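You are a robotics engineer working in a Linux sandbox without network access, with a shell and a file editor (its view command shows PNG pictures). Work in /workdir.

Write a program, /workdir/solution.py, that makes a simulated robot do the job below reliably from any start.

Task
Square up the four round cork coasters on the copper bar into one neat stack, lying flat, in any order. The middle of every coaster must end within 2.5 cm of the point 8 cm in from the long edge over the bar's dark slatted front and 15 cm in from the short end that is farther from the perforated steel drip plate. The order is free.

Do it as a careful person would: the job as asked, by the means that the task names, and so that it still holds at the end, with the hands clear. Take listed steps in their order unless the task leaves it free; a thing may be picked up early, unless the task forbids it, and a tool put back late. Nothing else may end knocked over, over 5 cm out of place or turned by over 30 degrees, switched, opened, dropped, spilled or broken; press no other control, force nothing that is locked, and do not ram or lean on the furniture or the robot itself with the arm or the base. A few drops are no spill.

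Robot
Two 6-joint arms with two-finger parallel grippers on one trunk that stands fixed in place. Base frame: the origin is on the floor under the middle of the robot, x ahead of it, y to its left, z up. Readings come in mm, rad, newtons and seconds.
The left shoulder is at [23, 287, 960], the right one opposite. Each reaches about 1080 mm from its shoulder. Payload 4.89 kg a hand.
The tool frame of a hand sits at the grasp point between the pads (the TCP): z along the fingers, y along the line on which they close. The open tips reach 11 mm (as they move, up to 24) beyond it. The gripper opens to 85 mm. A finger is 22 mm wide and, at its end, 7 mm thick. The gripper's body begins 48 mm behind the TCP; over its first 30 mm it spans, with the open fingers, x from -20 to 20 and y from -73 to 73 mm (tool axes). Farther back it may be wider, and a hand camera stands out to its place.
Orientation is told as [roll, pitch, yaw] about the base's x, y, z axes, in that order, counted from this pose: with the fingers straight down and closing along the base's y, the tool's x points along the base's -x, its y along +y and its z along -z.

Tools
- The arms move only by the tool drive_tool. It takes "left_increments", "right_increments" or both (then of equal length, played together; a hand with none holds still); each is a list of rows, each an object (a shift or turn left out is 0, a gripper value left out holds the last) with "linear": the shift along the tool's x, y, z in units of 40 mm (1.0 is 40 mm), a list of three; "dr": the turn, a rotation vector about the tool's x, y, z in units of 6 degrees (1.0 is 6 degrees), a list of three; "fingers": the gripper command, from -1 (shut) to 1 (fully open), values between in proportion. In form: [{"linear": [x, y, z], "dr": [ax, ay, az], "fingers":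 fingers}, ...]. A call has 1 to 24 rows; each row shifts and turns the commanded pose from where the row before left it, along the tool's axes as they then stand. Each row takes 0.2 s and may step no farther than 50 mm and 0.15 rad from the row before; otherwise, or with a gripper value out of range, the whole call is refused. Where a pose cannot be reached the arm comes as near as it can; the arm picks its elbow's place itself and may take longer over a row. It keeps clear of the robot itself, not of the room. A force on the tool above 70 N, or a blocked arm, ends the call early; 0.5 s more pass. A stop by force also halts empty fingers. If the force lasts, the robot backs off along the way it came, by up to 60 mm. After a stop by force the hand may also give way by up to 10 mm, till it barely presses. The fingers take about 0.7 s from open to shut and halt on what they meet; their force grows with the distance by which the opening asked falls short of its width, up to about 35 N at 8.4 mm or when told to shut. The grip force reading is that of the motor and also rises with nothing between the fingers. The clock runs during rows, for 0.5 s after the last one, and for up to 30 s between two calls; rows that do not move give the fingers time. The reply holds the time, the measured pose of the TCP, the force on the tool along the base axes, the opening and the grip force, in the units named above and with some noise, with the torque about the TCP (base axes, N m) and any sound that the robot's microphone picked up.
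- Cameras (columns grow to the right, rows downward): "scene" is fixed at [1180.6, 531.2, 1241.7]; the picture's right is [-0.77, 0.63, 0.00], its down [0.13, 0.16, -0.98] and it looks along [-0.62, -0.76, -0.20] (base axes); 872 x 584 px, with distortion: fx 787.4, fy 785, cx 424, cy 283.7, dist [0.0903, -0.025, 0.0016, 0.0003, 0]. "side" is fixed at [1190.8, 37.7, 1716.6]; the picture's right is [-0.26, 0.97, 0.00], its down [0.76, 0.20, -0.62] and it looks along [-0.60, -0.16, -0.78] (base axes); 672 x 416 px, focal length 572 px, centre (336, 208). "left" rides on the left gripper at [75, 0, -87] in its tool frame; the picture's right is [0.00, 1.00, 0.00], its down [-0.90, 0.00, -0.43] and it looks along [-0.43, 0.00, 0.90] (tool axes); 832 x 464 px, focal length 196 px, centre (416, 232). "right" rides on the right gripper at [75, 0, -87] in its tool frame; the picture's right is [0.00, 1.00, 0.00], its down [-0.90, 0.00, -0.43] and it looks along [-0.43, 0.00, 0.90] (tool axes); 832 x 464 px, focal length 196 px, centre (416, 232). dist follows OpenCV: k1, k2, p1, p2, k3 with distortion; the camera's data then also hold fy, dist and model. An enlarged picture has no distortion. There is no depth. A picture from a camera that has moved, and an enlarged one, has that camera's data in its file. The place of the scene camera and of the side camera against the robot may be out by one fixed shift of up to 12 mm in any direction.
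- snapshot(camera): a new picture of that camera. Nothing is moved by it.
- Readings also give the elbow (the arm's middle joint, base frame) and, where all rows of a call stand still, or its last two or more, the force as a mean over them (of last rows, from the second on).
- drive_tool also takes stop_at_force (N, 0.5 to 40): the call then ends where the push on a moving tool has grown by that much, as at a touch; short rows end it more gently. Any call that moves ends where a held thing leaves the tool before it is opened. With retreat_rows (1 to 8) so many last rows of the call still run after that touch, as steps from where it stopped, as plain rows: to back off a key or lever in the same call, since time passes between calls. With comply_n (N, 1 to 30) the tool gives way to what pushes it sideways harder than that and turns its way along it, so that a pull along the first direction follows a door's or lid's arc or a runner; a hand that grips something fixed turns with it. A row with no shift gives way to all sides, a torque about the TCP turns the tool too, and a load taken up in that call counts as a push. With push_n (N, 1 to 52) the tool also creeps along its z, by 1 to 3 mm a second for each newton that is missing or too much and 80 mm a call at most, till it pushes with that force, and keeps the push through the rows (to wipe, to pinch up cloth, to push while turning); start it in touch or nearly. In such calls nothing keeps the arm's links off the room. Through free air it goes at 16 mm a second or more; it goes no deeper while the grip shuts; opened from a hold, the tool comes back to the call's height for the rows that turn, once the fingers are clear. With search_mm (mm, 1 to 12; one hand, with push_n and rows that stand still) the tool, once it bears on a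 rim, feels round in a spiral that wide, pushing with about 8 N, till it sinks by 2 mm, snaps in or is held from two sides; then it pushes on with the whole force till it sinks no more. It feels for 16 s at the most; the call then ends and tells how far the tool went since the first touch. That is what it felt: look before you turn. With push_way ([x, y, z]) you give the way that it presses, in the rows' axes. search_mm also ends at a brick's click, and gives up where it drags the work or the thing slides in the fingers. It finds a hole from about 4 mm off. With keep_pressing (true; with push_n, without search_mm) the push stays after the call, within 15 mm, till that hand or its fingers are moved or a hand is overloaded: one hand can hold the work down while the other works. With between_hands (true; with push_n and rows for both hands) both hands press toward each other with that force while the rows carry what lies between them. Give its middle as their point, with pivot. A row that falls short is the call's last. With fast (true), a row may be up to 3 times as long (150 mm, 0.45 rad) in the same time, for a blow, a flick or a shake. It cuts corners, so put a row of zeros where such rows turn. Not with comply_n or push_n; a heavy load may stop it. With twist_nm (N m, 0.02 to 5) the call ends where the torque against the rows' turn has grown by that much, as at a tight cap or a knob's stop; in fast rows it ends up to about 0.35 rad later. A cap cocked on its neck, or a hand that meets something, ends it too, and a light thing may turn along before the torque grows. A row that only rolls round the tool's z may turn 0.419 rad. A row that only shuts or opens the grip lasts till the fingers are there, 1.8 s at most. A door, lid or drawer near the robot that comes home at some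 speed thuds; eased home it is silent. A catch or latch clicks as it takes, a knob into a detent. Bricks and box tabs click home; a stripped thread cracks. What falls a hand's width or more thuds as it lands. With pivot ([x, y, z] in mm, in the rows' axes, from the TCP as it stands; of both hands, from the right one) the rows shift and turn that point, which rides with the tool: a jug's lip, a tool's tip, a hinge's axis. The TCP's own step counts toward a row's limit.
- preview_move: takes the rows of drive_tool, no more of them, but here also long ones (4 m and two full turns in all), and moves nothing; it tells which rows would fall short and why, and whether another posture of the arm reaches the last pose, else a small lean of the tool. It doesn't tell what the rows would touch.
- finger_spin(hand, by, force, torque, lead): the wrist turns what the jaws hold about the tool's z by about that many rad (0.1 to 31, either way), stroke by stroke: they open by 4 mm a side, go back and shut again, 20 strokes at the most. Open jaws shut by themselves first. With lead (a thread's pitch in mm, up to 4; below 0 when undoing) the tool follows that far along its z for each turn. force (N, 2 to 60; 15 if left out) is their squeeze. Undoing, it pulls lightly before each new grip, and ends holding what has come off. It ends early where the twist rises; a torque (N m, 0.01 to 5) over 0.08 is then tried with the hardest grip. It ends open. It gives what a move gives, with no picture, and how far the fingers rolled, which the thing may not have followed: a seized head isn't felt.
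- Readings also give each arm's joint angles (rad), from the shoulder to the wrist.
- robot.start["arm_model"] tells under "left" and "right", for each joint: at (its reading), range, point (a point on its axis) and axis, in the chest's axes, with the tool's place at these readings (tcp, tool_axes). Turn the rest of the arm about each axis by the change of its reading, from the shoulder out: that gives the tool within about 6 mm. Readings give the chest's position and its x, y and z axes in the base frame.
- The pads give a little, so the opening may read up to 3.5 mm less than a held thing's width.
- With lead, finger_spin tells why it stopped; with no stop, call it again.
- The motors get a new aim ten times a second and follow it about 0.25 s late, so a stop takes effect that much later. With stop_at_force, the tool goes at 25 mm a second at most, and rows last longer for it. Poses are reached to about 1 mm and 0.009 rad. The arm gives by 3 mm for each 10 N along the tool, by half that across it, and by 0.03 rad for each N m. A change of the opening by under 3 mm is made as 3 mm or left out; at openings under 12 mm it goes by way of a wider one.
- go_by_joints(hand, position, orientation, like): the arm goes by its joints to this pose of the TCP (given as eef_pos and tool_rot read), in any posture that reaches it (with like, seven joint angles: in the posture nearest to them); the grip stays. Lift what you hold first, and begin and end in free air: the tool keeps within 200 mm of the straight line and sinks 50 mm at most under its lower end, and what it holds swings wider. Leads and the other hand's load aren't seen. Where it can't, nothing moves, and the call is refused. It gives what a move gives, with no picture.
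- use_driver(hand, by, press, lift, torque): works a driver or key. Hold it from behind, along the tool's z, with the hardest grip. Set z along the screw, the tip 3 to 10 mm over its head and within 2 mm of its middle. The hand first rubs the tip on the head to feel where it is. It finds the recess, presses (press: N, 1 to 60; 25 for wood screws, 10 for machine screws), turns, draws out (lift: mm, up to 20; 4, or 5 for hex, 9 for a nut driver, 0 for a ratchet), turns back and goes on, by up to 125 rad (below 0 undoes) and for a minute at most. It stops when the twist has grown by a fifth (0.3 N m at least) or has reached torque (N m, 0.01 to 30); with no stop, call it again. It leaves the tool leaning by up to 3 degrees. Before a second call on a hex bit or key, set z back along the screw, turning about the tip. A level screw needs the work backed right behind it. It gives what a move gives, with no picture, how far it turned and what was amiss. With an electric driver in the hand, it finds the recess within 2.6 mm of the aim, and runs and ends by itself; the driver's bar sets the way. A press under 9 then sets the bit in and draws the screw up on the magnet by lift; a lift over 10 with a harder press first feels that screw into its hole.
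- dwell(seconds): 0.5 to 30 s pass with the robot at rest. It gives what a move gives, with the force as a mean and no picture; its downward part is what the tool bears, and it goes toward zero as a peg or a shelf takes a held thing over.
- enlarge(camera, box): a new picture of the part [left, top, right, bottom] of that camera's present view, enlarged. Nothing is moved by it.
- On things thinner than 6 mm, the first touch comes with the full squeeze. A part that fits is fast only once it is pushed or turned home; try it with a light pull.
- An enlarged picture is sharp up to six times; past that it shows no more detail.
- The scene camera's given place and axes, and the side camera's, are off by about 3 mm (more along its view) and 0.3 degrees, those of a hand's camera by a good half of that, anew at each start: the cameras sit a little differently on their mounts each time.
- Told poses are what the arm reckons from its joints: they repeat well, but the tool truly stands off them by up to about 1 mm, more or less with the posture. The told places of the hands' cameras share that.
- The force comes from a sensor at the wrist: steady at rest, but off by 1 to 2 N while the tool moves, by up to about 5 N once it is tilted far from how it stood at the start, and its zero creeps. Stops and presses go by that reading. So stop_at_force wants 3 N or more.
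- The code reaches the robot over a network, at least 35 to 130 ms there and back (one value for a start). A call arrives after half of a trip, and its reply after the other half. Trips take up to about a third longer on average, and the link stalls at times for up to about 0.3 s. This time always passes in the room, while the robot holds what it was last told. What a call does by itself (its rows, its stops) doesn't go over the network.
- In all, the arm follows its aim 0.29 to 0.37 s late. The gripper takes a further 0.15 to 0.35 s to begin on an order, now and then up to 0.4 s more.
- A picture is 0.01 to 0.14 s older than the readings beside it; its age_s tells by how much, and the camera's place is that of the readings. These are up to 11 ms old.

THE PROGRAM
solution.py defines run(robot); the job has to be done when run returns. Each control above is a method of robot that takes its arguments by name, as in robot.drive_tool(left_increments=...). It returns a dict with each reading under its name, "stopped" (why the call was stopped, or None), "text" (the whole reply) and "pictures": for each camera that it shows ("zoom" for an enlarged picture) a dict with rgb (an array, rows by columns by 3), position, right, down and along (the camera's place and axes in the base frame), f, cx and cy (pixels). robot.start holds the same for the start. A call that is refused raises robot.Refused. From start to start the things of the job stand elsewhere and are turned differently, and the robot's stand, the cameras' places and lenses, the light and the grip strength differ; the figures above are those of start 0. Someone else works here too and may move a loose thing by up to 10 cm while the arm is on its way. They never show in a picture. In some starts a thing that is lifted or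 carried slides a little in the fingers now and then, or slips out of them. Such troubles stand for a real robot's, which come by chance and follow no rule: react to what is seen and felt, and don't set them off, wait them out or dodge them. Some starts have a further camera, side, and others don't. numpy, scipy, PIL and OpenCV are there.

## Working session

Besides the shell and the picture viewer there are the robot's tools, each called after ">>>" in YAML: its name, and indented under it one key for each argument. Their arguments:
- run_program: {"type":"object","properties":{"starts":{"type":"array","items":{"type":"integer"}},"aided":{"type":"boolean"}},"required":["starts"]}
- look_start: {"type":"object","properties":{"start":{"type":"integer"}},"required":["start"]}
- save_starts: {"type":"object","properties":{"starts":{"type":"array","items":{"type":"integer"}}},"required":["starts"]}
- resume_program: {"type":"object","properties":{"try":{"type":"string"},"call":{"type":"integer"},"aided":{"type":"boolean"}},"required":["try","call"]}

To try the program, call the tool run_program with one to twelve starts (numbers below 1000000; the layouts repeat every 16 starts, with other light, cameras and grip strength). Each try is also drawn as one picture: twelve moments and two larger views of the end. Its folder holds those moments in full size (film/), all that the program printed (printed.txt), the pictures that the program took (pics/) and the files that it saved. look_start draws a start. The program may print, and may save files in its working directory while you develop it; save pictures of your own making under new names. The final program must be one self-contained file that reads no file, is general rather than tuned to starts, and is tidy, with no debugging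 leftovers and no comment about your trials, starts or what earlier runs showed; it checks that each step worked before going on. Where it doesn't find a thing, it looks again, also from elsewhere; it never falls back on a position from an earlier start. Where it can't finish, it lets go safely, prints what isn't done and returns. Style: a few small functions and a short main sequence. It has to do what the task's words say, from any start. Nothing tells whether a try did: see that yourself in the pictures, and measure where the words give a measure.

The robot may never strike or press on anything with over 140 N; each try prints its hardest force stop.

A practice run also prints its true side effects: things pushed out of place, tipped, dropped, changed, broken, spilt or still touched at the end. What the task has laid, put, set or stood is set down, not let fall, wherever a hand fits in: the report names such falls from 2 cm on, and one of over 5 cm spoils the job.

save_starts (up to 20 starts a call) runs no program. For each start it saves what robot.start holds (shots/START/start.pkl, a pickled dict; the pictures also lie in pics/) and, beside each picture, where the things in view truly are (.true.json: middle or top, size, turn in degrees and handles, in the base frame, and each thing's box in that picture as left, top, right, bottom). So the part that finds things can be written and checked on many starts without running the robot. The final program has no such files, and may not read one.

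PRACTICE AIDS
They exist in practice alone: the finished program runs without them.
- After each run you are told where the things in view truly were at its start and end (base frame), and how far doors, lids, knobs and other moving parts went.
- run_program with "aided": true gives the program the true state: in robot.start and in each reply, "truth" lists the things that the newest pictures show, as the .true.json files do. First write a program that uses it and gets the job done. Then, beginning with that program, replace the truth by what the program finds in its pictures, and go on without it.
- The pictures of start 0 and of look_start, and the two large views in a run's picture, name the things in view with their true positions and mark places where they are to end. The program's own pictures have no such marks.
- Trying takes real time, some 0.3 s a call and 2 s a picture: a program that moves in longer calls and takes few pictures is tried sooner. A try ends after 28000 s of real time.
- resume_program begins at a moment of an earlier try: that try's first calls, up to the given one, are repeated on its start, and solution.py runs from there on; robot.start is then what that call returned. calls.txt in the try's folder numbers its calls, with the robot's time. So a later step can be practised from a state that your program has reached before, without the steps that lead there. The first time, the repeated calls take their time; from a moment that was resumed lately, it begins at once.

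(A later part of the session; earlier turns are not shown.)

```bash
cd /workdir && ls dev runs && cat dev/p_head.py dev/p_see.py
```

```text
dev:
build.sh
e1.py
e2.py
e3.py
e4.py
ev.py
ev2.py
kin.py
lg.sh
lib0.py
lib1.py
lp.py
mont.py
p_arm.py
p_dbg.py
p_head.py
p_job.py
p_see.py
tv.py

runs:
002_start0
003_start0
004_start0
005_start0
006_start1
006_start10
006_start11
006_start12
006_start2
006_start3
006_start4
006_start5
006_start6
006_start7
006_start8
006_start9
007_start16
008_start17
008_start18
008_start19
008_start21
008_start22
008_start23
008_start26
008_start28
009_start20
009_start24
009_start25
009_start26
009_start27
009_start29
009_start30
009_start31
010_start26
011_start20
011_start24
011_start25
011_start27
011_start29
011_start30
011_start31
011_start34
"""Stack the four cork coasters near the end of the copper bar.

The coasters are wider than the gripper opens. So the first is slid to the front edge as the foot of
the stack. Each other one is slid part way over that edge, pinched by its faces, laid on the stack
and pushed flush. At last the stack is pushed to its place between two upright fingers, which also
squares it. Every step is chosen from a fresh look at the bar.

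Lengths are in mm, angles in degrees, places in the base frame.
"""
from collections import namedtuple
from itertools import product

import cv2
import numpy as np
from scipy.spatial.transform import Rotation

COUNT, RADIUS, THICKNESS = 4, 48.0, 5.3   # the coasters
GOAL = (80.0, 150.0)                      # in from the front edge, in from the short end

STACK_DEPTH = 47.0   # the stack is built this far in from the edge
EDGE_DEPTH = 19.0    # a coaster is pinched with its middle this far in
TIP_DEPTH = -8.0     # the level hand's fingertips keep outside the edge
STAND_OFF = -52.0    # ... and outside any overhang while they are empty
FORK = 66.0          # the opening at which two fingertips steer a coaster by its rim
LANDING = 9.0        # they come down this far behind the rim
NEAT = 6.0           # nothing sticks out of a neat stack by more than this
ROUNDS = 40
VIEWPOINTS = ((-70, 0), (30, 0), (-260, -18), (-120, 0))   # the camera's y, the hand's heading

CAMERA = np.array([75.0, 0.0, -87.0])         # points of a hand, in its tool frame
SHUT_TIPS = np.array([0.0, 0.0, 24.0])
FORK_TIPS = np.array([-11.0, 0.0, 17.4])

Disc = namedtuple("Disc", "centre radius arc bulge")


class Unfinished(Exception):
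    """The job cannot be carried on."""


class Setback(Exception):
    """A step did not go as planned; the bar has to be looked at again."""


def unit(v):
    return v / max(np.linalg.norm(v), 1e-9)


def gap(a, b):
    return float(np.linalg.norm(a - b))


def bearing(v):
    return float(np.degrees(np.arctan2(v[1], v[0])))


def toward(angle):
    return np.array([np.cos(np.radians(angle)), np.sin(np.radians(angle))])


def left_of(v):
    return np.array([-v[1], v[0]])


def passing_gap(start, run, point):
    """How near the line from start to start + run comes to the point."""
    return gap(start + run * np.clip((point - start) @ run / (run @ run), 0, 1), point)


# ---------------------------------------------------------------- seeing

class Bar:
    """The bar's top. Seen from the slatted front the drip plate lies to the right, so the short end
    farther from it is the left one: depth counts from the front edge, length from that end."""

    def __init__(self, corner, inward, z):
        self.corner, self.inward, self.along, self.z = corner, inward, -left_of(inward), z

    def place(self, depth, length):
        return self.corner + depth * self.inward + length * self.along

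    def depth(self, xy):
        return (xy - self.corner) @ self.inward

    def length(self, xy):
        return (xy - self.corner) @ self.along


def opened(mask, radius):
    kernel = cv2.getStructuringElement(cv2.MORPH_ELLIPSE, (2 * radius + 1,) * 2)
    return cv2.morphologyEx(mask.astype(np.uint8), cv2.MORPH_OPEN, kernel)


class View:
    """A hand camera's picture, redrawn as a map of the level z with one pixel to the millimetre."""

    def __init__(self, picture, z):
        self.eye, self.z = np.array(picture["position"], float), z
        self.origin = self.eye[:2] - (200, 700)
        f, cx, cy = picture["f"], picture["cx"], picture["cy"]
        lens = np.array([[f, 0, cx - 0.5], [0, f, cy - 0.5], [0, 0, 1]])
        axes = np.array([picture["right"], picture["down"], picture["along"]])
        plane = np.column_stack([(1, 0, 0), (0, 1, 0), np.append(self.origin, z) - self.eye])
        rgb = cv2.warpPerspective(picture["rgb"].astype(np.float32), lens @ axes @ plane, (700, 1400),
                                  flags=cv2.INTER_LINEAR | cv2.WARP_INVERSE_MAP)
        self.sort_colours(cv2.GaussianBlur(rgb, (0, 0), 1.0))
        self.trace_rims()

    def sort_colours(self, rgb):
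        """Cork is yellower than copper in any light; glare is brighter than both."""
        r, g, b = rgb.transpose(2, 0, 1)
        hue = np.degrees(np.arctan2(np.sqrt(3) * (g - b), 2 * r - g - b))
        warm = (r - b > 0.36 * r) & (r > 40) & (hue > 5) & (hue < 50)
        tone = np.percentile(hue[warm], 35) if warm.any() else 0.0
        light = np.median(r[warm & (hue < tone + 3)]) if warm.any() else 255.0
        yellow = (r - b > 0.3 * r) & (r > 25) & (hue > tone + 6) & (hue < tone + 26)
        yellow = cv2.medianBlur(yellow.astype(np.uint8), 7)
        self.cork = opened(yellow, 10)
        self.top = opened((warm & (r > 0.4 * light)) | (r > 1.15 * light), 2)
        self.glare = r > 235
        self.things = np.argwhere(opened((g > r) & (r < light), 2))[::5, ::-1] + self.origin

    def trace_rims(self):
        """Points on the outlines of the cork, their outward normals, and whether they are clear of glare."""
        self.outlines = [c[:, 0].astype(float) for c in
                         cv2.findContours(self.cork, cv2.RETR_EXTERNAL, cv2.CHAIN_APPROX_NONE)[0]]
        points = np.vstack([np.empty((0, 2))] + self.outlines)
        ahead = np.vstack([np.empty((0, 2))] + [np.roll(c, -5, 0) - np.roll(c, 5, 0) for c in self.outlines])
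        self.normals = ahead[:, ::-1] * (-1, 1) / np.maximum(np.linalg.norm(ahead, axis=1), 1)[:, None]
        self.rim = points + self.origin
        beyond = np.clip(points + 5 * self.normals, 0, np.array(self.cork.shape[::-1]) - 1).astype(int)
        self.crisp = ~self.glare[beyond[:, 1], beyond[:, 0]]

    def level_by_size(self):
        """The level at which the round cork patches have a coaster's size, or None."""
        circles = [(cv2.contourArea(c), cv2.minEnclosingCircle(c)[1])
                   for c in (c.astype(np.float32) for c in self.outlines)]
        radii = [np.sqrt(area / np.pi) for area, r in circles if r > 25 and area > 0.85 * np.pi * r * r]
        if not radii:
            return None
        return self.eye[2] - (self.eye[2] - self.z) * RADIUS / np.median(radii) - THICKNESS / 2

    def fit(self, centre, low=0.0, high=THICKNESS):
        """The disc near centre that reaches from low to high above the bar, or None.

        Its outline is the upper rim on the side away from the camera and the lower on the near side.
        arc is the share of the outline that was found, bulge how far the cork sticks out of it."""
        sight = self.rim - self.eye[:2]
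        height = np.where((sight * self.normals).sum(1) > 0, high, low)
        rim = self.rim - sight * (height / (self.eye[2] - self.z))[:, None]
        radius = RADIUS
        for band in (14, 10, 7, 5, 3, 3):
            span = np.linalg.norm(rim - centre, axis=1)
            rays = (rim - centre) / np.maximum(span, 1)[:, None]
            outward = (rays * self.normals).sum(1)
            on = (np.abs(span - radius) < band) & (outward > 0.94)
            if on.sum() < 30:
                return None
            arc = len(set(np.arctan2(rays[on, 1], rays[on, 0]) // (np.pi / 36))) / 72
            model = np.column_stack([rays[on], np.full(on.sum(), float(arc > 0.7))])
            step = np.linalg.lstsq(model, span[on] - radius, rcond=None)[0]
            centre, radius = centre + step[:2], radius + step[2]
        around = (span < radius + 40) & (outward > 0.8) & self.crisp
        return Disc(centre, radius, arc, np.percentile(np.append(span[around] - radius, 0), 93))

    def filled(self, centre):
        """The share of a coaster's face at centre that looks like cork."""
        face = np.zeros_like(self.cork)
        cv2.circle(face, [int(v) for v in centre - self.origin], int(0.85 * RADIUS), 1, -1)
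        return self.cork[face > 0].sum() / max(face.sum(), 1)

    def expect(self, centre, within, low=0.0, high=THICKNESS):
        """The disc that has to lie near centre."""
        disc = self.fit(centre, low, high)
        if not disc or disc.arc < 0.17 or gap(disc.centre, centre) > within or self.filled(disc.centre) < 0.35:
            raise Setback("a coaster is not where it was expected")
        return disc

    def discs(self):
        """All coasters and stacks in view: each piece of outline votes for a middle."""
        votes = np.zeros(self.cork.shape, np.float32)
        cells = np.round(self.rim - RADIUS * self.normals - self.origin).astype(int)
        cells = np.clip(cells, 0, np.array(votes.shape[::-1]) - 1)
        np.add.at(votes, (cells[:, 1], cells[:, 0]), 1)
        votes = cv2.GaussianBlur(votes, (0, 0), 4)
        found = []
        for _ in range(3 * COUNT):
            peak = cv2.minMaxLoc(votes)[3]
            cv2.circle(votes, peak, 20, 0, -1)
            disc = self.fit(peak + self.origin)
            if (disc and disc.arc > 0.4 and -7 < disc.radius - RADIUS < 12 and self.filled(disc.centre) > 0.8
                    and all(gap(disc.centre, other.centre) > 20 for other in found)):
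                found.append(disc)
        return found

    def stack_near(self, xy, height):
        """The stack of this height that lies nearest to xy."""
        middle = min((disc.centre for disc in self.discs()), key=lambda centre: gap(centre, xy), default=xy)
        return self.expect(middle if gap(middle, xy) < 45 else xy, 15, high=height)

    def bar(self):
        """The bar's front edge and left end, from the outline of its top, or None."""
        count, labels, stats, _ = cv2.connectedComponentsWithStats(self.top)
        if count < 2:
            return None
        top = labels == 1 + stats[1:, cv2.CC_STAT_AREA].argmax()
        rows = np.flatnonzero(top.sum(1) > 100)
        edge = np.column_stack([top[rows].argmax(1), rows]) + self.origin - (0.5, 0)
        if len(edge) < 300:
            return None
        slope = np.median((edge[150:, 0] - edge[:-150, 0]) / (edge[150:, 1] - edge[:-150, 1]))
        inward = unit(np.array([1.0, -slope]))
        depths = edge @ inward
        front = np.median(depths)
        columns = np.flatnonzero(top.any(0))
        end = np.column_stack([columns, len(top) - 0.5 - top[::-1, columns].argmax(0)]) + self.origin
        lengths = end[np.abs(end @ inward - front - 90) < 75] @ left_of(inward)
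        if len(lengths) < 100 or max(np.median(np.abs(v - np.median(v))) for v in (depths, lengths)) > 3:
            return None
        return Bar(front * inward + np.median(lengths) * left_of(inward), inward, self.z)

    def room(self, xy):
        """How far it is from xy to the nearest thing that is neither copper nor cork."""
        return np.linalg.norm(self.things - xy, axis=1).min(initial=100.0)
```

```bash
cd /workdir && cat dev/p_arm.py dev/p_job.py
```

```text
# ---------------------------------------------------------------- moving
# A pose holds x, y, z, the lean of the fingers from straight down (toward x and y) and the yaw.
# The yaw is never wrapped, so a move between two poses keeps off the wrist's end stop.

def swing(lean):
    return Rotation.from_rotvec((lean[1], -lean[0], 0), degrees=True).as_matrix()


def axes(pose):
    spin = Rotation.from_euler("z", pose[5], degrees=True).as_matrix()
    return swing(pose[3:5]) @ spin @ np.diag([-1.0, 1.0, -1.0])


def posed(point, xy, z, lean, yaw):
    """The pose that brings this point of the hand to xy, z."""
    pose = np.array([*xy, z, *lean, yaw], float)
    pose[:3] -= axes(pose) @ point
    return pose


def drawn_back(pose, distance):
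    return pose - np.r_[distance * axes(pose)[:, 2], 0, 0, 0]


def rows_between(start, end, count):
    poses = np.linspace(start, end, count + 1)
    return [{"linear": (axes(a).T @ (b - a)[:3] / 40).tolist(),
             "dr": (Rotation.from_matrix(axes(a).T @ axes(b)).as_rotvec(degrees=True) / 6).tolist()}
            for a, b in zip(poses, poses[1:])]


class Hand:
    def __init__(self, robot, name, rest):
        self.robot, self.name, self.rest = robot, name, np.array(rest, float)
        self.reply = robot.start
        self.pose = self.measured(0.0)

    def measured(self, about_yaw):
        turned = Rotation.from_euler("xyz", self.reply[self.name + "_tool_rot"]).as_matrix()
        lean = -unit(turned[:2, 2]) * np.degrees(np.arccos(np.clip(turned[2, 2], -1, 1)))
        yaw = about_yaw + (bearing((swing(lean).T @ turned)[:, 0]) - about_yaw + 180) % 360 - 180
        return np.array([*self.reply[self.name + "_eef_pos"], *lean, yaw])

    def drive(self, goal, step=35.0, opening=None, **options):
        """Go straight to a pose and tell whether the hand got there."""
        change = goal - self.pose
        turn = np.linalg.norm(change[3:5]) + abs(change[5])
        count = int(np.ceil(max(np.linalg.norm(change[:3]) / step, turn / 7.5, 1)))
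        calls = int(np.ceil(count / 24))
        for aim in np.linspace(self.pose, goal, calls + 1)[1:]:
            rows = rows_between(self.pose, aim, int(np.ceil(count / calls)))
            if opening is not None:
                rows[0]["fingers"] = opening / 42.5 - 1
            self.reply = self.robot.drive_tool(**{self.name + "_increments": rows}, **options)
            reached = self.measured(aim[5])
            if self.reply["stopped"] or gap(reached, aim) > 6:
                self.pose = reached
                return False
            self.pose = aim + 0.3 * (reached - aim)
        return True

    def move(self, goal, **options):
        if not self.drive(goal, **options):
            raise Setback(f"the {self.name} hand was stopped")

    def park(self):
        if gap(self.pose, self.rest) > 6:
            self.move(self.rest)

    def touch_down(self, pose, above, below):
        """Feel along the fingers, slowly from this far above the pose to this far below it.
        Give the height over the pose at which something was met, or None."""
        slope = -axes(pose)[2, 2]
        self.move(drawn_back(pose, (above + 30) / slope))
        if (self.drive(drawn_back(pose, above / slope), stop_at_force=4)
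                and self.drive(drawn_back(pose, -below / slope), step=2, stop_at_force=4)):
            return None
        return self.pose[2] - pose[2]

    def grip(self, opening):
        self.reply = self.robot.drive_tool(**{self.name + "_increments": [{"fingers": opening / 42.5 - 1}]})

    def holds_coaster(self):
        return 2 < self.reply[self.name + "_grip_width"] < 9

    def reaches(self, *poses):
        legs = zip((self.pose,) + poses, poses)
        rows = [row for a, b in legs for row in rows_between(a, b, 24 // len(poses))]
        return "fall short" not in self.robot.preview_move(**{self.name + "_increments": rows})["text"]

    def picture(self):
        return self.robot.snapshot(camera=self.name)["pictures"][self.name]


# ---------------------------------------------------------------- planning a slide

class Stroke:
    """A straight slide of a coaster or a stack between two fingertips, the hand leaning over it by tilt."""

    def __init__(self, hand, centre, target, height, tilt):
        self.hand, self.centre, self.target, self.height, self.tilt = hand, centre, target, height, tilt
        self.way = unit(target - centre)
        self.yaw = bearing(self.way)
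        self.setback = np.sqrt(RADIUS ** 2 - (FORK / 2) ** 2) + (height - 3.3) * np.tan(np.radians(tilt))

    def pose(self, centre, z, behind=0.0):
        tips = centre - (self.setback + behind) * self.way
        return posed(FORK_TIPS, tips, z, -self.tilt * self.way, self.yaw)

    def flanks(self, back, wide):
        return [self.centre - back * self.way + side * wide * left_of(self.way) for side in (-1, 1)]

    def is_free(self, others):
        """Whether the coaster and both fingers pass all the other coasters."""
        run = self.target - self.centre
        fingers = self.flanks(47, 38) + self.flanks(47 if self.tilt > 30 else 62, 38)
        return all(passing_gap(self.centre, run, other) > min(2 * RADIUS + 6, gap(self.centre, other) - 1)
                   and min(passing_gap(finger, run, other) for finger in fingers) > RADIUS + 12
                   for other in others)

    def cost(self, bar, view):
        """Short slides are best, and those that keep the hand out of the crowded back of the bar."""
        deepest = max(bar.depth(point) for point in self.flanks(61, 40) + self.flanks(16, 73))
        cramped = sum(max(0, 25 - view.room(tip)) for tip in self.flanks(55, 38) if bar.depth(tip) > 150)
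        return gap(self.centre, self.target) + 15 * max(0, deepest - 240) + 40 * cramped

    def find_yaw(self, z):
        """Wind the wrist the way round that reaches the whole slide; False if neither way does."""
        for self.yaw in (bearing(self.way), bearing(self.way) - 360 * np.sign(bearing(self.way))):
            start = self.pose(self.centre, z, LANDING + 6)
            if abs(self.yaw) < 230 and self.hand.reaches(drawn_back(start, 110), start, self.pose(self.target, z)):
                return True
        return False


# ---------------------------------------------------------------- the job

class Job:
    def __init__(self, robot):
        self.left = Hand(robot, "left", (520, 380, 1160, 20, 0, 90))
        self.right = Hand(robot, "right", (520, -380, 1160, 10, 0, 90))
        self.bar = self.view = self.stack = None
        self.stacked = 0   # how many coasters the stack has; 0 when it has to be counted anew
        self.chance = np.random.default_rng(0)

    # ------------------------------------------------------------ looking and feeling

    def look(self, x, y, z, heading):
        """Take a picture straight down with the right hand's camera at this place."""
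        self.left.park()
        self.right.drive(posed(CAMERA, (x, y), z, 20 * toward(heading), heading + 180), opening=FORK)
        return self.right.picture()

    def overviews(self):
        """Views from over the front edge, from one place after another."""
        for y, heading in VIEWPOINTS:
            x = self.bar.place(25, self.bar.corner[1] - y)[0]
            yield View(self.look(x, y, self.bar.z + 310, heading), self.bar.z)

    def coasters(self, view):
        return [disc for disc in view.discs()
                if -20 < self.bar.depth(disc.centre) < 400 and -20 < self.bar.length(disc.centre) < 1200]

    def feel(self, xy, highest):
        """The height over the bar of what lies at xy. The left hand ends above it."""
        pose = posed(SHUT_TIPS, xy, self.bar.z, (0, 0), 0)
        self.right.park()
        self.left.move(drawn_back(pose, 130), opening=20)
        height = self.left.touch_down(pose, highest + 6, 18)
        self.left.move(drawn_back(pose, 130))
        if height is None:
            raise Setback("the bar's top was not felt")
        return height

    def find_bar(self):
        """Find the bar roughly, feel its height at a bare spot, then measure it from above."""
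        self.right.park()
        for y, heading in VIEWPOINTS:
            picture = self.look(660, y, 1300, heading)
            z = View(picture, picture["position"][2] - 350).level_by_size()
            view = z and View(picture, z)
            self.bar = view and view.bar()
            if self.bar:
                break
        else:
            raise Unfinished("the bar was not found")
        middles = [disc.centre for disc in self.coasters(view)]
        spots = [self.bar.place(45, length) for length in range(75, 300, 25)]
        self.bar.z += self.feel(max(spots, key=lambda spot: min([gap(spot, xy) for xy in middles] + [130])), 10)
        self.bar = next(filter(None, (view.bar() for view in self.overviews())), None)
        if not self.bar:
            raise Unfinished("the bar's corner was not found")

    def inspect(self, centre):
        """Count the stack's coasters by its height, and see from above how it lies."""
        top = self.feel(centre, COUNT * THICKNESS)
        stack = View(self.left.picture(), self.bar.z).stack_near(centre, top)
        if stack.bulge > NEAT:   # glare can pass for cork, but it moves with the camera
            self.left.move(self.left.pose + (0, 45, 20, 0, 0, 0))
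            again = View(self.left.picture(), self.bar.z).stack_near(centre, top)
            stack = min(stack, again, key=lambda disc: disc.bulge)
        self.stack, self.stacked = stack, int(round(top / THICKNESS))

    def survey(self):
        """Bring the stack up to date and give the middles of the loose coasters."""
        loose = []
        for self.view in self.overviews():
            discs = self.coasters(self.view)
            if not discs:
                continue
            foot = min(discs, key=lambda disc: gap(disc.centre, self.bar.place(*GOAL)))
            loose = [disc.centre for disc in discs if disc is not foot
                     and (gap(disc.centre, foot.centre) > 42 or self.overhangs(disc.centre))]
            if len(loose) == COUNT - 1:
                self.stack, self.stacked = foot._replace(bulge=0.0), 1
            elif (not self.stacked or len(loose) + self.stacked != COUNT
                  or gap(foot.centre, self.stack.centre) > 12 + self.stacked * THICKNESS):
                self.inspect(foot.centre)
                self.stacked = max(1, self.stacked - sum(gap(xy, foot.centre) < RADIUS + 8 for xy in loose))
            if len(loose) + self.stacked == COUNT:
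                return loose
        if not loose:
            raise Unfinished("not all four of them were found")
        return loose

    def overhangs(self, xy):
        return self.bar.depth(xy) < EDGE_DEPTH + 9

    # ------------------------------------------------------------ sliding

    def strokes(self, centre, targets, others, hands, tilts, height):
        """Free slides of one coaster or stack with their costs, and whether they end at a target.
        targets holds places with a cost each; a step aside is the last resort."""
        bar = self.bar
        steps = [centre + 60 * toward(angle) for angle in range(0, 360, 20)]
        ends = [(place, cost, True) for place, cost in targets]
        for step in steps:
            if 40 < bar.depth(step) < max(bar.depth(centre), 130) and bar.length(step) > 70:
                onward = min(cost + gap(step, place) + 1000 * (not Stroke(None, step, place, height, tilts[0]).is_free(others))
                             for place, cost in targets)
                ends.append((step, 1500 + onward, False))
        for (end, cost, final), tilt in product(ends, tilts):
            strokes = [Stroke(hand, centre, end, height, tilt) for hand in hands]
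            if tilt * strokes[0].way @ bar.inward < 12 and strokes[0].is_free(others):
                cost += strokes[0].cost(bar, self.view) + 150 * tilts.index(tilt) + self.chance.uniform(0, 30)
                yield from ((cost + 300 * rank, stroke, final) for rank, stroke in enumerate(strokes))

    def choose(self, strokes, usable):
        """The cheapest slide that its hand can reach and that does not end at a useless target."""
        for _, stroke, final in sorted(strokes, key=lambda option: option[0]):
            if (not final or usable(stroke.target)) and stroke.find_yaw(self.bar.z):
                return stroke
        raise Unfinished("a coaster cannot be reached or has no free way")

    def slide(self, stroke, landing=LANDING):
        """Set two fingertips down behind the rim and steer it to the target, checking on the way."""
        hand, z, height = stroke.hand, self.bar.z, stroke.height
        (self.left if hand is self.right else self.right).park()
        hand.move(drawn_back(stroke.pose(stroke.centre, z, landing), 110), opening=FORK)
        centre = View(hand.picture(), z).expect(stroke.centre, 15, high=height).centre
        try:
            met = hand.touch_down(stroke.pose(centre, z, landing), 11, 8)
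            if met is not None and met > 3:
                raise Setback("the fingers came down on something")
            level = z + 1.3 + (0.5 if met is None else max(met, -1.5))
            hand.move(stroke.pose(centre, level, landing))
            for stop in np.linspace(centre, stroke.target, 2 + int(gap(centre, stroke.target) / 80))[1:]:
                View(hand.picture(), z).expect(centre, 6 + 0.8 * height, high=height)
                hand.move(stroke.pose(stop, level), step=12, stop_at_force=10)
                centre = stop
        finally:
            hand.drive(hand.pose + np.r_[-6 * stroke.way, 2, 0, 0, 0], step=4)
            hand.drive(hand.pose + (0, 0, 25, 0, 0, 0), step=15)
            hand.drive(drawn_back(hand.pose, 90))

    def slide_stack(self, loose):
        """Slide the stack to its goal if it is whole, else to the edge. Upright fingers square it."""
        stack, goal = self.stack, self.bar.place(*GOAL)
        if not loose and gap(stack.centre, goal) > 22:
            targets, usable = [(goal, 0)], lambda xy: True
        else:
            places = [(self.bar.place(STACK_DEPTH, GOAL[1] + shift), 3 * shift) for shift in range(0, 150, 15)]
            targets, usable = [(xy, cost) for xy, cost in places if gap(xy, stack.centre) > 22], self.can_pinch
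        tilts = (45, 0) if self.stacked == 1 else (0, 20, 45)
        self.right.park()
        strokes = self.strokes(stack.centre, targets, loose, (self.left, self.right), tilts, self.stacked * THICKNESS)
        stroke = self.choose(strokes, usable)
        self.stacked = 0
        self.slide(stroke, LANDING + max(stack.bulge, 0))

    def slide_to_edge(self, loose):
        """Slide the loose coaster that is easiest to get until it overhangs the edge."""
        foot, strokes = self.stack.centre, []
        targets = [(self.bar.place(EDGE_DEPTH, self.bar.length(foot) + shift), 0.8 * shift)
                   for shift in range(125, 600, 10)]
        for centre in loose:
            others = [foot] + [other for other in loose if other is not centre]
            away = [(xy, cost) for xy, cost in targets if gap(xy, centre) > 8]
            strokes += self.strokes(centre, away, others, (self.right, self.left), (45, 0), THICKNESS)
        self.slide(self.choose(strokes, self.can_pinch))

    # ------------------------------------------------------------ stacking

    def level_pose(self, depth, length, height):
        """The left hand pointing at the bar's edge and closing up and down, with its tips at this place."""
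        bar = self.bar
        return posed(SHUT_TIPS, bar.place(depth, length), bar.z + height, 90 * bar.inward, bearing(bar.inward) + 90)

    def can_pinch(self, xy):
        length = self.bar.length(xy)
        return self.left.reaches(self.level_pose(STAND_OFF, min(length, 250), 40),
                                 self.level_pose(STAND_OFF, length, 3), self.level_pose(TIP_DEPTH, length, 3))

    def grip_height(self, length):
        """The height at which to take or leave an overhanging coaster: on the stack or on the bar."""
        on_stack = abs(length - self.bar.length(self.stack.centre)) < 2 * RADIUS - 4
        return 3.5 + on_stack * (self.stacked * THICKNESS + 0.5)

    def pinch(self, centre):
        """Take an overhanging coaster by its faces and lift it a little."""
        hand, length = self.left, self.bar.length(centre)
        tips, height = min(TIP_DEPTH, self.bar.depth(centre) - 27), self.grip_height(length)
        hand.move(self.level_pose(STAND_OFF, length, height), opening=26 + 2 * height)
        hand.move(self.level_pose(tips, length, height), stop_at_force=6)
        hand.grip(0)
        if not hand.holds_coaster():
            raise Setback("the pinch missed")
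        View(self.right.picture(), self.bar.z).expect(centre, 10 + height, height - 3.5, height + 2)
        hand.move(self.level_pose(tips, length, height + 8), step=5)

    def lay(self, source):
        """Carry the coaster low along the edge, its middle over the bar, and lower it on the stack."""
        hand, bar, at = self.left, self.bar, self.level_pose
        home = bar.length(self.stack.centre)
        beside, height = home + np.clip(source - home, -110, 110), self.grip_height(home)
        tips = min(TIP_DEPTH, bar.depth(self.stack.centre) - RADIUS - 8)
        hand.move(at(TIP_DEPTH, beside, self.grip_height(source) + 8), step=15)
        hand.move(at(tips, beside, height + 5), step=8)
        hand.move(at(tips, home, height + 5), step=15)
        view = View(self.right.picture(), bar.z)
        stack = view.expect(self.stack.centre, 12, high=height - 3.5)
        held = view.expect(bar.place(tips + 27, home), 25, height + 2, height + 8)
        hand.move(at(tips, home + bar.length(stack.centre) - bar.length(held.centre), height), step=3)

    def put_back(self, source):
        """Return a coaster that is still held, or lower the fingers clear of one that has slipped."""
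        hand, bar = self.left, self.bar
        tips = hand.pose[:2] + SHUT_TIPS[2] * bar.inward
        length = source if hand.holds_coaster() else bar.length(tips)
        hand.drive(self.level_pose(bar.depth(tips), length, hand.pose[2] - bar.z), step=15)
        hand.drive(self.level_pose(bar.depth(tips), length, self.grip_height(length)), step=3, stop_at_force=6)

    def transfer(self, centre):
        """Move an overhanging coaster onto the stack and push it flush."""
        hand, source, home = self.left, self.bar.length(centre), self.bar.length(self.stack.centre)
        flush = self.level_pose(self.bar.depth(self.stack.centre) - RADIUS + 1.5, home, self.grip_height(home) - 1)
        hand.move(self.level_pose(STAND_OFF, home, 40), opening=30)
        try:
            self.pinch(centre)
            self.lay(source)
        except Exception:
            self.put_back(source)
            raise
        finally:
            self.stacked = 0
            hand.grip(18)
            hand.drive(drawn_back(hand.pose, 45), step=10)
        hand.grip(0)
        hand.move(drawn_back(flush, 45))
        hand.drive(flush, stop_at_force=6)
        hand.move(drawn_back(flush, 50))

    # ------------------------------------------------------------ the order of the steps

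    def step(self):
        """Look, do the next thing, and tell whether the job is done."""
        if self.stack is None:
            self.find_bar()
        loose = self.survey()
        middle, neat = self.stack.centre, self.stack.bulge < NEAT
        if not loose and neat and gap(middle, self.bar.place(*GOAL)) < 12:
            return True
        at_edge = 35 < self.bar.depth(middle) < 55 and 70 < self.bar.length(middle) < 300
        ready = [xy for xy in loose if self.overhangs(xy) and (neat or gap(xy, middle) < 2 * RADIUS)
                 and self.can_pinch(xy)]
        if not (loose and at_edge and (neat or ready) and self.can_pinch(middle)):
            self.slide_stack(loose)
        elif ready:
            self.transfer(min(ready, key=lambda xy: gap(xy, middle)))
        else:
            self.slide_to_edge(loose)
        return False

    def finish(self):
        trouble = "it took too many steps"
        for _ in range(ROUNDS):
            try:
                if self.step():
                    return
            except Setback as setback:
                trouble = setback
        raise Unfinished(trouble)


def run(robot):
    job = Job(robot)
    try:
        job.finish()
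    except (Unfinished, robot.Refused) as trouble:
        print(f"The coasters are not stacked at their place: {trouble}.")
    for hand in (job.left, job.right):
        hand.drive(hand.rest)
```

```bash
cd /workdir && cat dev/p_dbg.py dev/build.sh dev/lg.sh
```

```text
# ================= development logging (not part of the final program)
import pickle as _pk, traceback as _tb
_LOG = open('log.txt', 'w', buffering=1)
_run = run
class _Spy:
    def __init__(s, r): s.r, s.start, s.Refused, s.n, s.last, s.t = r, r.start, r.Refused, 0, None, 0
    def __getattr__(s, name):
        def call(**kw):
            s.n += 1
            r = getattr(s.r, name)(**kw)
            s.t = r.get('t', s.t)
            tr = r.get('truth'); tr = tr['things'] if isinstance(tr, dict) else tr
            if name == 'drive_tool':
                h = 'left' if 'left_increments' in kw else 'right'
                print(f"  {s.n} t={r['t']:.1f} {h[0]} n{len(kw[h+'_increments'])}", r[h+'_eef_pos'], r[h+'_tool_rot'], 'F', r[h+'_ft_force'], 'w', r[h+'_grip_width'], (r['stopped'] or '')[:110], 'OUTOFREACH' if 'out of reach' in r['text'] else '', file=_LOG)
            elif name == 'snapshot':
                cs = [(*t['centre'], t['tilt']) for t in tr or [] if 'coaster' in t['name']]
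                print(f"  {s.n} snap {kw['camera']}", cs, file=_LOG)
            elif name == 'preview_move' and 'fall short' in r['text']:
                print(f"  {s.n} preview", r['text'][:150], file=_LOG)
            return r
        return call
def _fmt(v):
    if isinstance(v, Disc): return f"Disc({np.round(v.centre,1)} r{v.radius:.1f} a{v.arc:.2f} b{v.bulge:.1f})"
    if isinstance(v, Bar): return f"Bar({np.round(v.corner,1)} {bearing(v.inward):.2f} z{v.z:.1f})"
    if isinstance(v, Stroke): return f"Stroke({v.hand.name} {np.round(v.centre)}->{np.round(v.target)} tilt{v.tilt} yaw{v.yaw:.0f})"
    if isinstance(v, np.ndarray): return str(np.round(v,1))
    if isinstance(v, (list, tuple)): return '['+', '.join(_fmt(x) for x in v[:6])+']'
    if isinstance(v, float): return f'{v:.1f}'
    if isinstance(v, (View, Hand, Job)): return '.'
    return str(v)
def _wrap(owner, name, enter=False):
    f = getattr(owner, name) if owner else globals()[name]
    def g(*a, **k):
        head = f"{name}({', '.join(_fmt(x) for x in a)})"
        if enter: print('>', head, file=_LOG)
        try: r = f(*a, **k)
        except Exception as e:
            print('!', head, type(e).__name__, e, file=_LOG); raise
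        if not enter: print('=', head, _fmt(r), file=_LOG)
        return r
    if owner: setattr(owner, name, g)
    else: globals()[name] = g
for _n in ('slide', 'transfer', 'put_back', 'slide_stack'): _wrap(Job, _n, True)
for _n in ('feel', 'survey', 'coasters', 'step'): _wrap(Job, _n)
_wrap(View, 'bar'); _wrap(View, 'expect'); _wrap(View, 'level_by_size'); _wrap(Hand, 'touch_down')
def run(robot):
    spy = _Spy(robot)
    try: _run(spy)
    except Exception as e: print("CRASH", repr(e)); print(_tb.format_exc(), file=_LOG)
    _LOG.flush()
    lines = open('log.txt').read().splitlines()
    print('t', spy.t, 'calls', spy.n, 'steps', sum(' step(' in l for l in lines), [l[2:].split('(')[0]+':'+l.split('Setback')[-1][-22:] for l in lines if l.startswith('! slide(') or l.startswith('! transfer(') or l.startswith('! survey(')][:6])
#!/bin/sh
cd /workdir/dev
cat p_head.py p_see.py p_arm.py p_job.py > ../solution.py
[ "$1" = dbg ] && cat p_dbg.py >> ../solution.py
python3 -c "exec(open('../solution.py').read().replace(\"open('log.txt'\",\"open('/tmp/log.txt'\"))"; wc -l ../solution.py
#!/bin/sh
# brief log of one run
grep -E "^(>|!|= survey|= feel|= bar)|OUTOFREACH|stopped|preview" $1/log.txt | grep -v "step(" | grep -v "stopped in row.*as much as" | cut -c1-${2:-170}
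```

```bash
cd /workdir && for s in 20 25 29 31; do echo == $s; grep -n -B9 -A4 -E "^! slide\(" runs/011_start$s/log.txt | cut -c1-230 | head -30; done
```

```text
== 20
31-  22 t=45.4 l n2 [795.7, 17.2, 976.3] [-0.002, 0.785, 1.95] F [-1.9, 0.1, -1.0] w 66.1  
32-  23 t=48.3 l n14 [800.6, 6.2, 965.4] [0.002, 0.787, 1.949] F [-1.2, 0.1, -0.8] w 66.1 stopped in row 12 (left hand): the force on the tool changed by as much as was asked; the commanded pose now l 
33-= touch_down(., [799.7   6.8 965.6  16.5 -41.9 111.5], 11, 8) -0.2
34-  24 t=49.2 l n1 [799.7, 7.1, 966.2] [0.0, 0.787, 1.949] F [-1.2, 0.5, -1.3] w 66.1  
35-  25 snap left [(750.0, 120.0, 948.0, 0), (770.0, -110.0, 947.0, 0), (798.0, -250.0, 947.0, 0), (880.0, -110.0, 947.0, 0)]
36-! expect(., [784.6  45.2], 10.2) Setback a coaster is not where it was expected
37-  26 t=50.5 l n2 [801.2, 2.1, 967.9] [0.002, 0.785, 1.95] F [-1.7, 0.1, -0.3] w 66.1  
38-  27 t=51.7 l n2 [801.4, 1.8, 992.9] [0.0, 0.785, 1.95] F [-1.9, 0.7, -1.4] w 66.1  
39-  28 t=53.0 l n3 [778.2, 60.7, 1056.1] [0.004, 0.784, 1.946] F [-1.4, 0.6, -1.5] w 66.1  
40:! slide(., Stroke(left [787.  48.]->[726. 200.] tilt45 yaw112), 9.0) Setback a coaster is not where it was expected
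41-! slide_stack(., [[ 799.3 -251.9], [ 881.7 -110.4], [ 770.1 -110.2]]) Setback a coaster is not where it was expected
42-! step(.) Setback a coaster is not where it was expected
43-  29 t=56.4 l n13 [520.5, 380.0, 1159.9] [-0.349, 0.005, 1.566] F [0.4, 0.5, 0.7] w 66.1  
44-  30 t=59.9 r n14 [663.3, -69.8, 1147.3] [0.005, 0.344, -3.14] F [0.5, 0.9, -1.1] w 66.4  
== 25
28-  20 snap left [(839.0, 68.0, 948.0, 0), (793.0, -82.0, 947.0, 0), (840.0, -255.0, 947.0, 0), (930.0, -110.0, 947.0, 0)]
29-= expect(., [840.4  70. ], 15) Disc([840.8  68.7] r49.7 a0.92 b0.7)
30-  21 t=43.5 l n2 [842.0, 68.4, 1006.2] [0.0, 0.787, 2.021] F [-1.4, -3.4, 1.9] w 66.0  
31-  22 t=46.0 l n2 [854.6, 41.5, 976.5] [0.0, 0.789, 2.019] F [-0.9, -3.4, 1.4] w 66.0  
32-  23 t=48.3 l n14 [857.8, 34.5, 970.4] [-0.014, 0.791, 2.011] F [-0.2, -4.2, 4.3] w 66.5 stopped in row 9 (left hand): the force on the tool changed by as much as was asked; the commanded pose now li 
33-= touch_down(., [858.7  31.4 965.4  19.4 -40.6 115.6], 11, 8) 5.0
34-  24 t=49.4 l n2 [860.2, 29.9, 971.6] [0.003, 0.785, 2.023] F [-1.0, -3.2, 1.1] w 66.0  
35-  25 t=50.6 l n2 [860.0, 30.0, 996.4] [0.004, 0.787, 2.023] F [-1.4, -3.0, 1.4] w 66.0  
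36-  26 t=51.9 l n3 [833.2, 87.1, 1060.2] [0.004, 0.787, 2.023] F [-0.8, -3.2, 1.0] w 66.0  
37:! slide(., Stroke(left [840.  70.]->[778. 201.] tilt45 yaw116), 9.0) Setback the fingers came down on something
38-! slide_stack(., [[ 842.6 -256.4], [ 932.9 -110. ], [794.7 -81.2]]) Setback the fingers came down on something
39-! step(.) Setback the fingers came down on something
40-  27 t=55.3 l n13 [521.1, 381.1, 1160.5] [-0.349, 0.004, 1.569] F [-0.4, -1.7, 0.2] w 66.0  
41-  28 t=58.8 r n14 [713.3, -69.2, 1146.6] [0.005, 0.344, 3.142] F [-0.6, 0.0, 0.3] w 66.5  
== 29
119-  91 t=155.2 r n2 [881.3, -265.7, 975.8] [0.003, 0.782, 2.19] F [-0.5, -0.6, 0.0] w 66.1  
120-  92 t=158.2 r n14 [889.2, -275.4, 964.3] [0.002, 0.791, 2.189] F [0.0, -0.1, 0.6] w 66.4 stopped in row 12 (right hand): the force on the tool changed by as much as was asked; the commanded pose now  
121-= touch_down(., [ 888.3 -273.6  965.    26.1  -36.6  125.5], 11, 8) -0.7
122-  93 t=159.2 r n1 [887.3, -272.8, 965.3] [0.002, 0.782, 2.197] F [0.1, -0.3, -0.8] w 66.4  
123-  94 snap right [(781.0, 197.0, 948.0, 0), (779.0, 198.0, 953.0, 0), (797.0, -282.0, 947.0, 0), (930.0, -110.0, 947.0, 0)]
124-! expect(., [ 864.3 -240. ], 10.2) Setback a coaster is not where it was expected
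125-  95 t=160.6 r n2 [891.0, -277.6, 966.6] [0.002, 0.782, 2.197] F [-0.6, -0.4, -0.5] w 66.4  
126-  96 t=161.8 r n2 [890.8, -277.8, 991.8] [0.002, 0.782, 2.197] F [-0.4, -0.4, -0.8] w 66.4  
127-  97 t=163.2 r n3 [854.1, -226.6, 1055.7] [0.002, 0.782, 2.197] F [-0.4, -0.3, -0.2] w 66.1  
128:! slide(., Stroke(right [ 864. -241.]->[749. -78.] tilt45 yaw125)) Setback a coaster is not where it was expected
129-! step(.) Setback a coaster is not where it was expected
130-  98 t=166.5 r n13 [713.7, -70.3, 1147.5] [-0.005, 0.351, 3.14] F [-0.1, -0.2, -0.4] w 66.4  
131-  99 snap right [(781.0, 197.0, 948.0, 0), (779.0, 198.0, 953.0, 0), (797.0, -282.0, 947.0, 0), (930.0, -110.0, 947.0, 0)]
132-= coasters(., .) [Disc([ 929.2 -112.3] r46.3 a0.99 b0.7), Disc([ 795.5 -282.7] r46.3 a0.97 b0.6), Disc([782.3 197. ] r50.5 a1.00 b1.0)]
== 31
52-  39 snap right [(726.0, 146.0, 948.0, 0), (742.0, -168.0, 947.0, 0), (761.0, -345.0, 947.0, 0), (867.0, -160.0, 947.0, 0)]
53-= expect(., [ 741.6 -168. ], 15) Disc([ 741.1 -168.9] r46.4 a1.00 b0.6)
54-  40 t=70.2 r n2 [741.1, -170.0, 1005.5] [0.0, 0.785, 2.304] F [0.0, 0.5, -0.5] w 66.4  
55-  41 t=72.5 r n2 [761.5, -192.1, 976.0] [0.0, 0.785, 2.304] F [0.0, 0.7, -0.2] w 66.0  
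56-  42 t=74.8 r n14 [767.3, -198.2, 968.9] [0.004, 0.785, 2.306] F [0.4, 0.4, 0.0] w 66.4 stopped in row 9 (right hand): the force on the tool changed by as much as was asked; the commanded pose now l 
57-= touch_down(., [ 768.8 -199.6  965.2   30.2  -33.4  132.1], 11, 8) 3.7
58-  43 t=75.9 r n2 [770.6, -202.1, 970.1] [0.002, 0.785, 2.304] F [0.5, 0.1, -1.0] w 66.0  
59-  44 t=77.0 r n2 [770.9, -202.1, 995.3] [0.0, 0.785, 2.304] F [-0.2, 0.9, -1.2] w 66.4  
60-  45 t=78.2 r n3 [727.8, -154.7, 1059.3] [0.0, 0.787, 2.304] F [0.3, 0.4, -1.2] w 66.4  
61:! slide(., Stroke(right [ 742. -168.]->[ 699. -121.] tilt45 yaw132)) Setback the fingers came down on something
62-! step(.) Setback the fingers came down on something
63-  46 t=81.3 r n12 [663.6, -69.4, 1147.4] [0.002, 0.347, -3.138] F [-0.9, 1.9, 0.3] w 66.0  
64-  47 snap right [(726.0, 146.0, 948.0, 0), (750.0, -229.0, 947.0, 0), (761.0, -345.0, 947.0, 0), (867.0, -160.0, 947.0, 0)]
65-= coasters(., .) [Disc([ 761.3 -346.9] r46.3 a1.00 b0.9), Disc([ 866.9 -161.1] r46.4 a1.00 b0.6), Disc([ 750.7 -230. ] r46.1 a0.96 b0.6), Disc([726.3 144.2] r49.7 a1.00 b0.9)]
```

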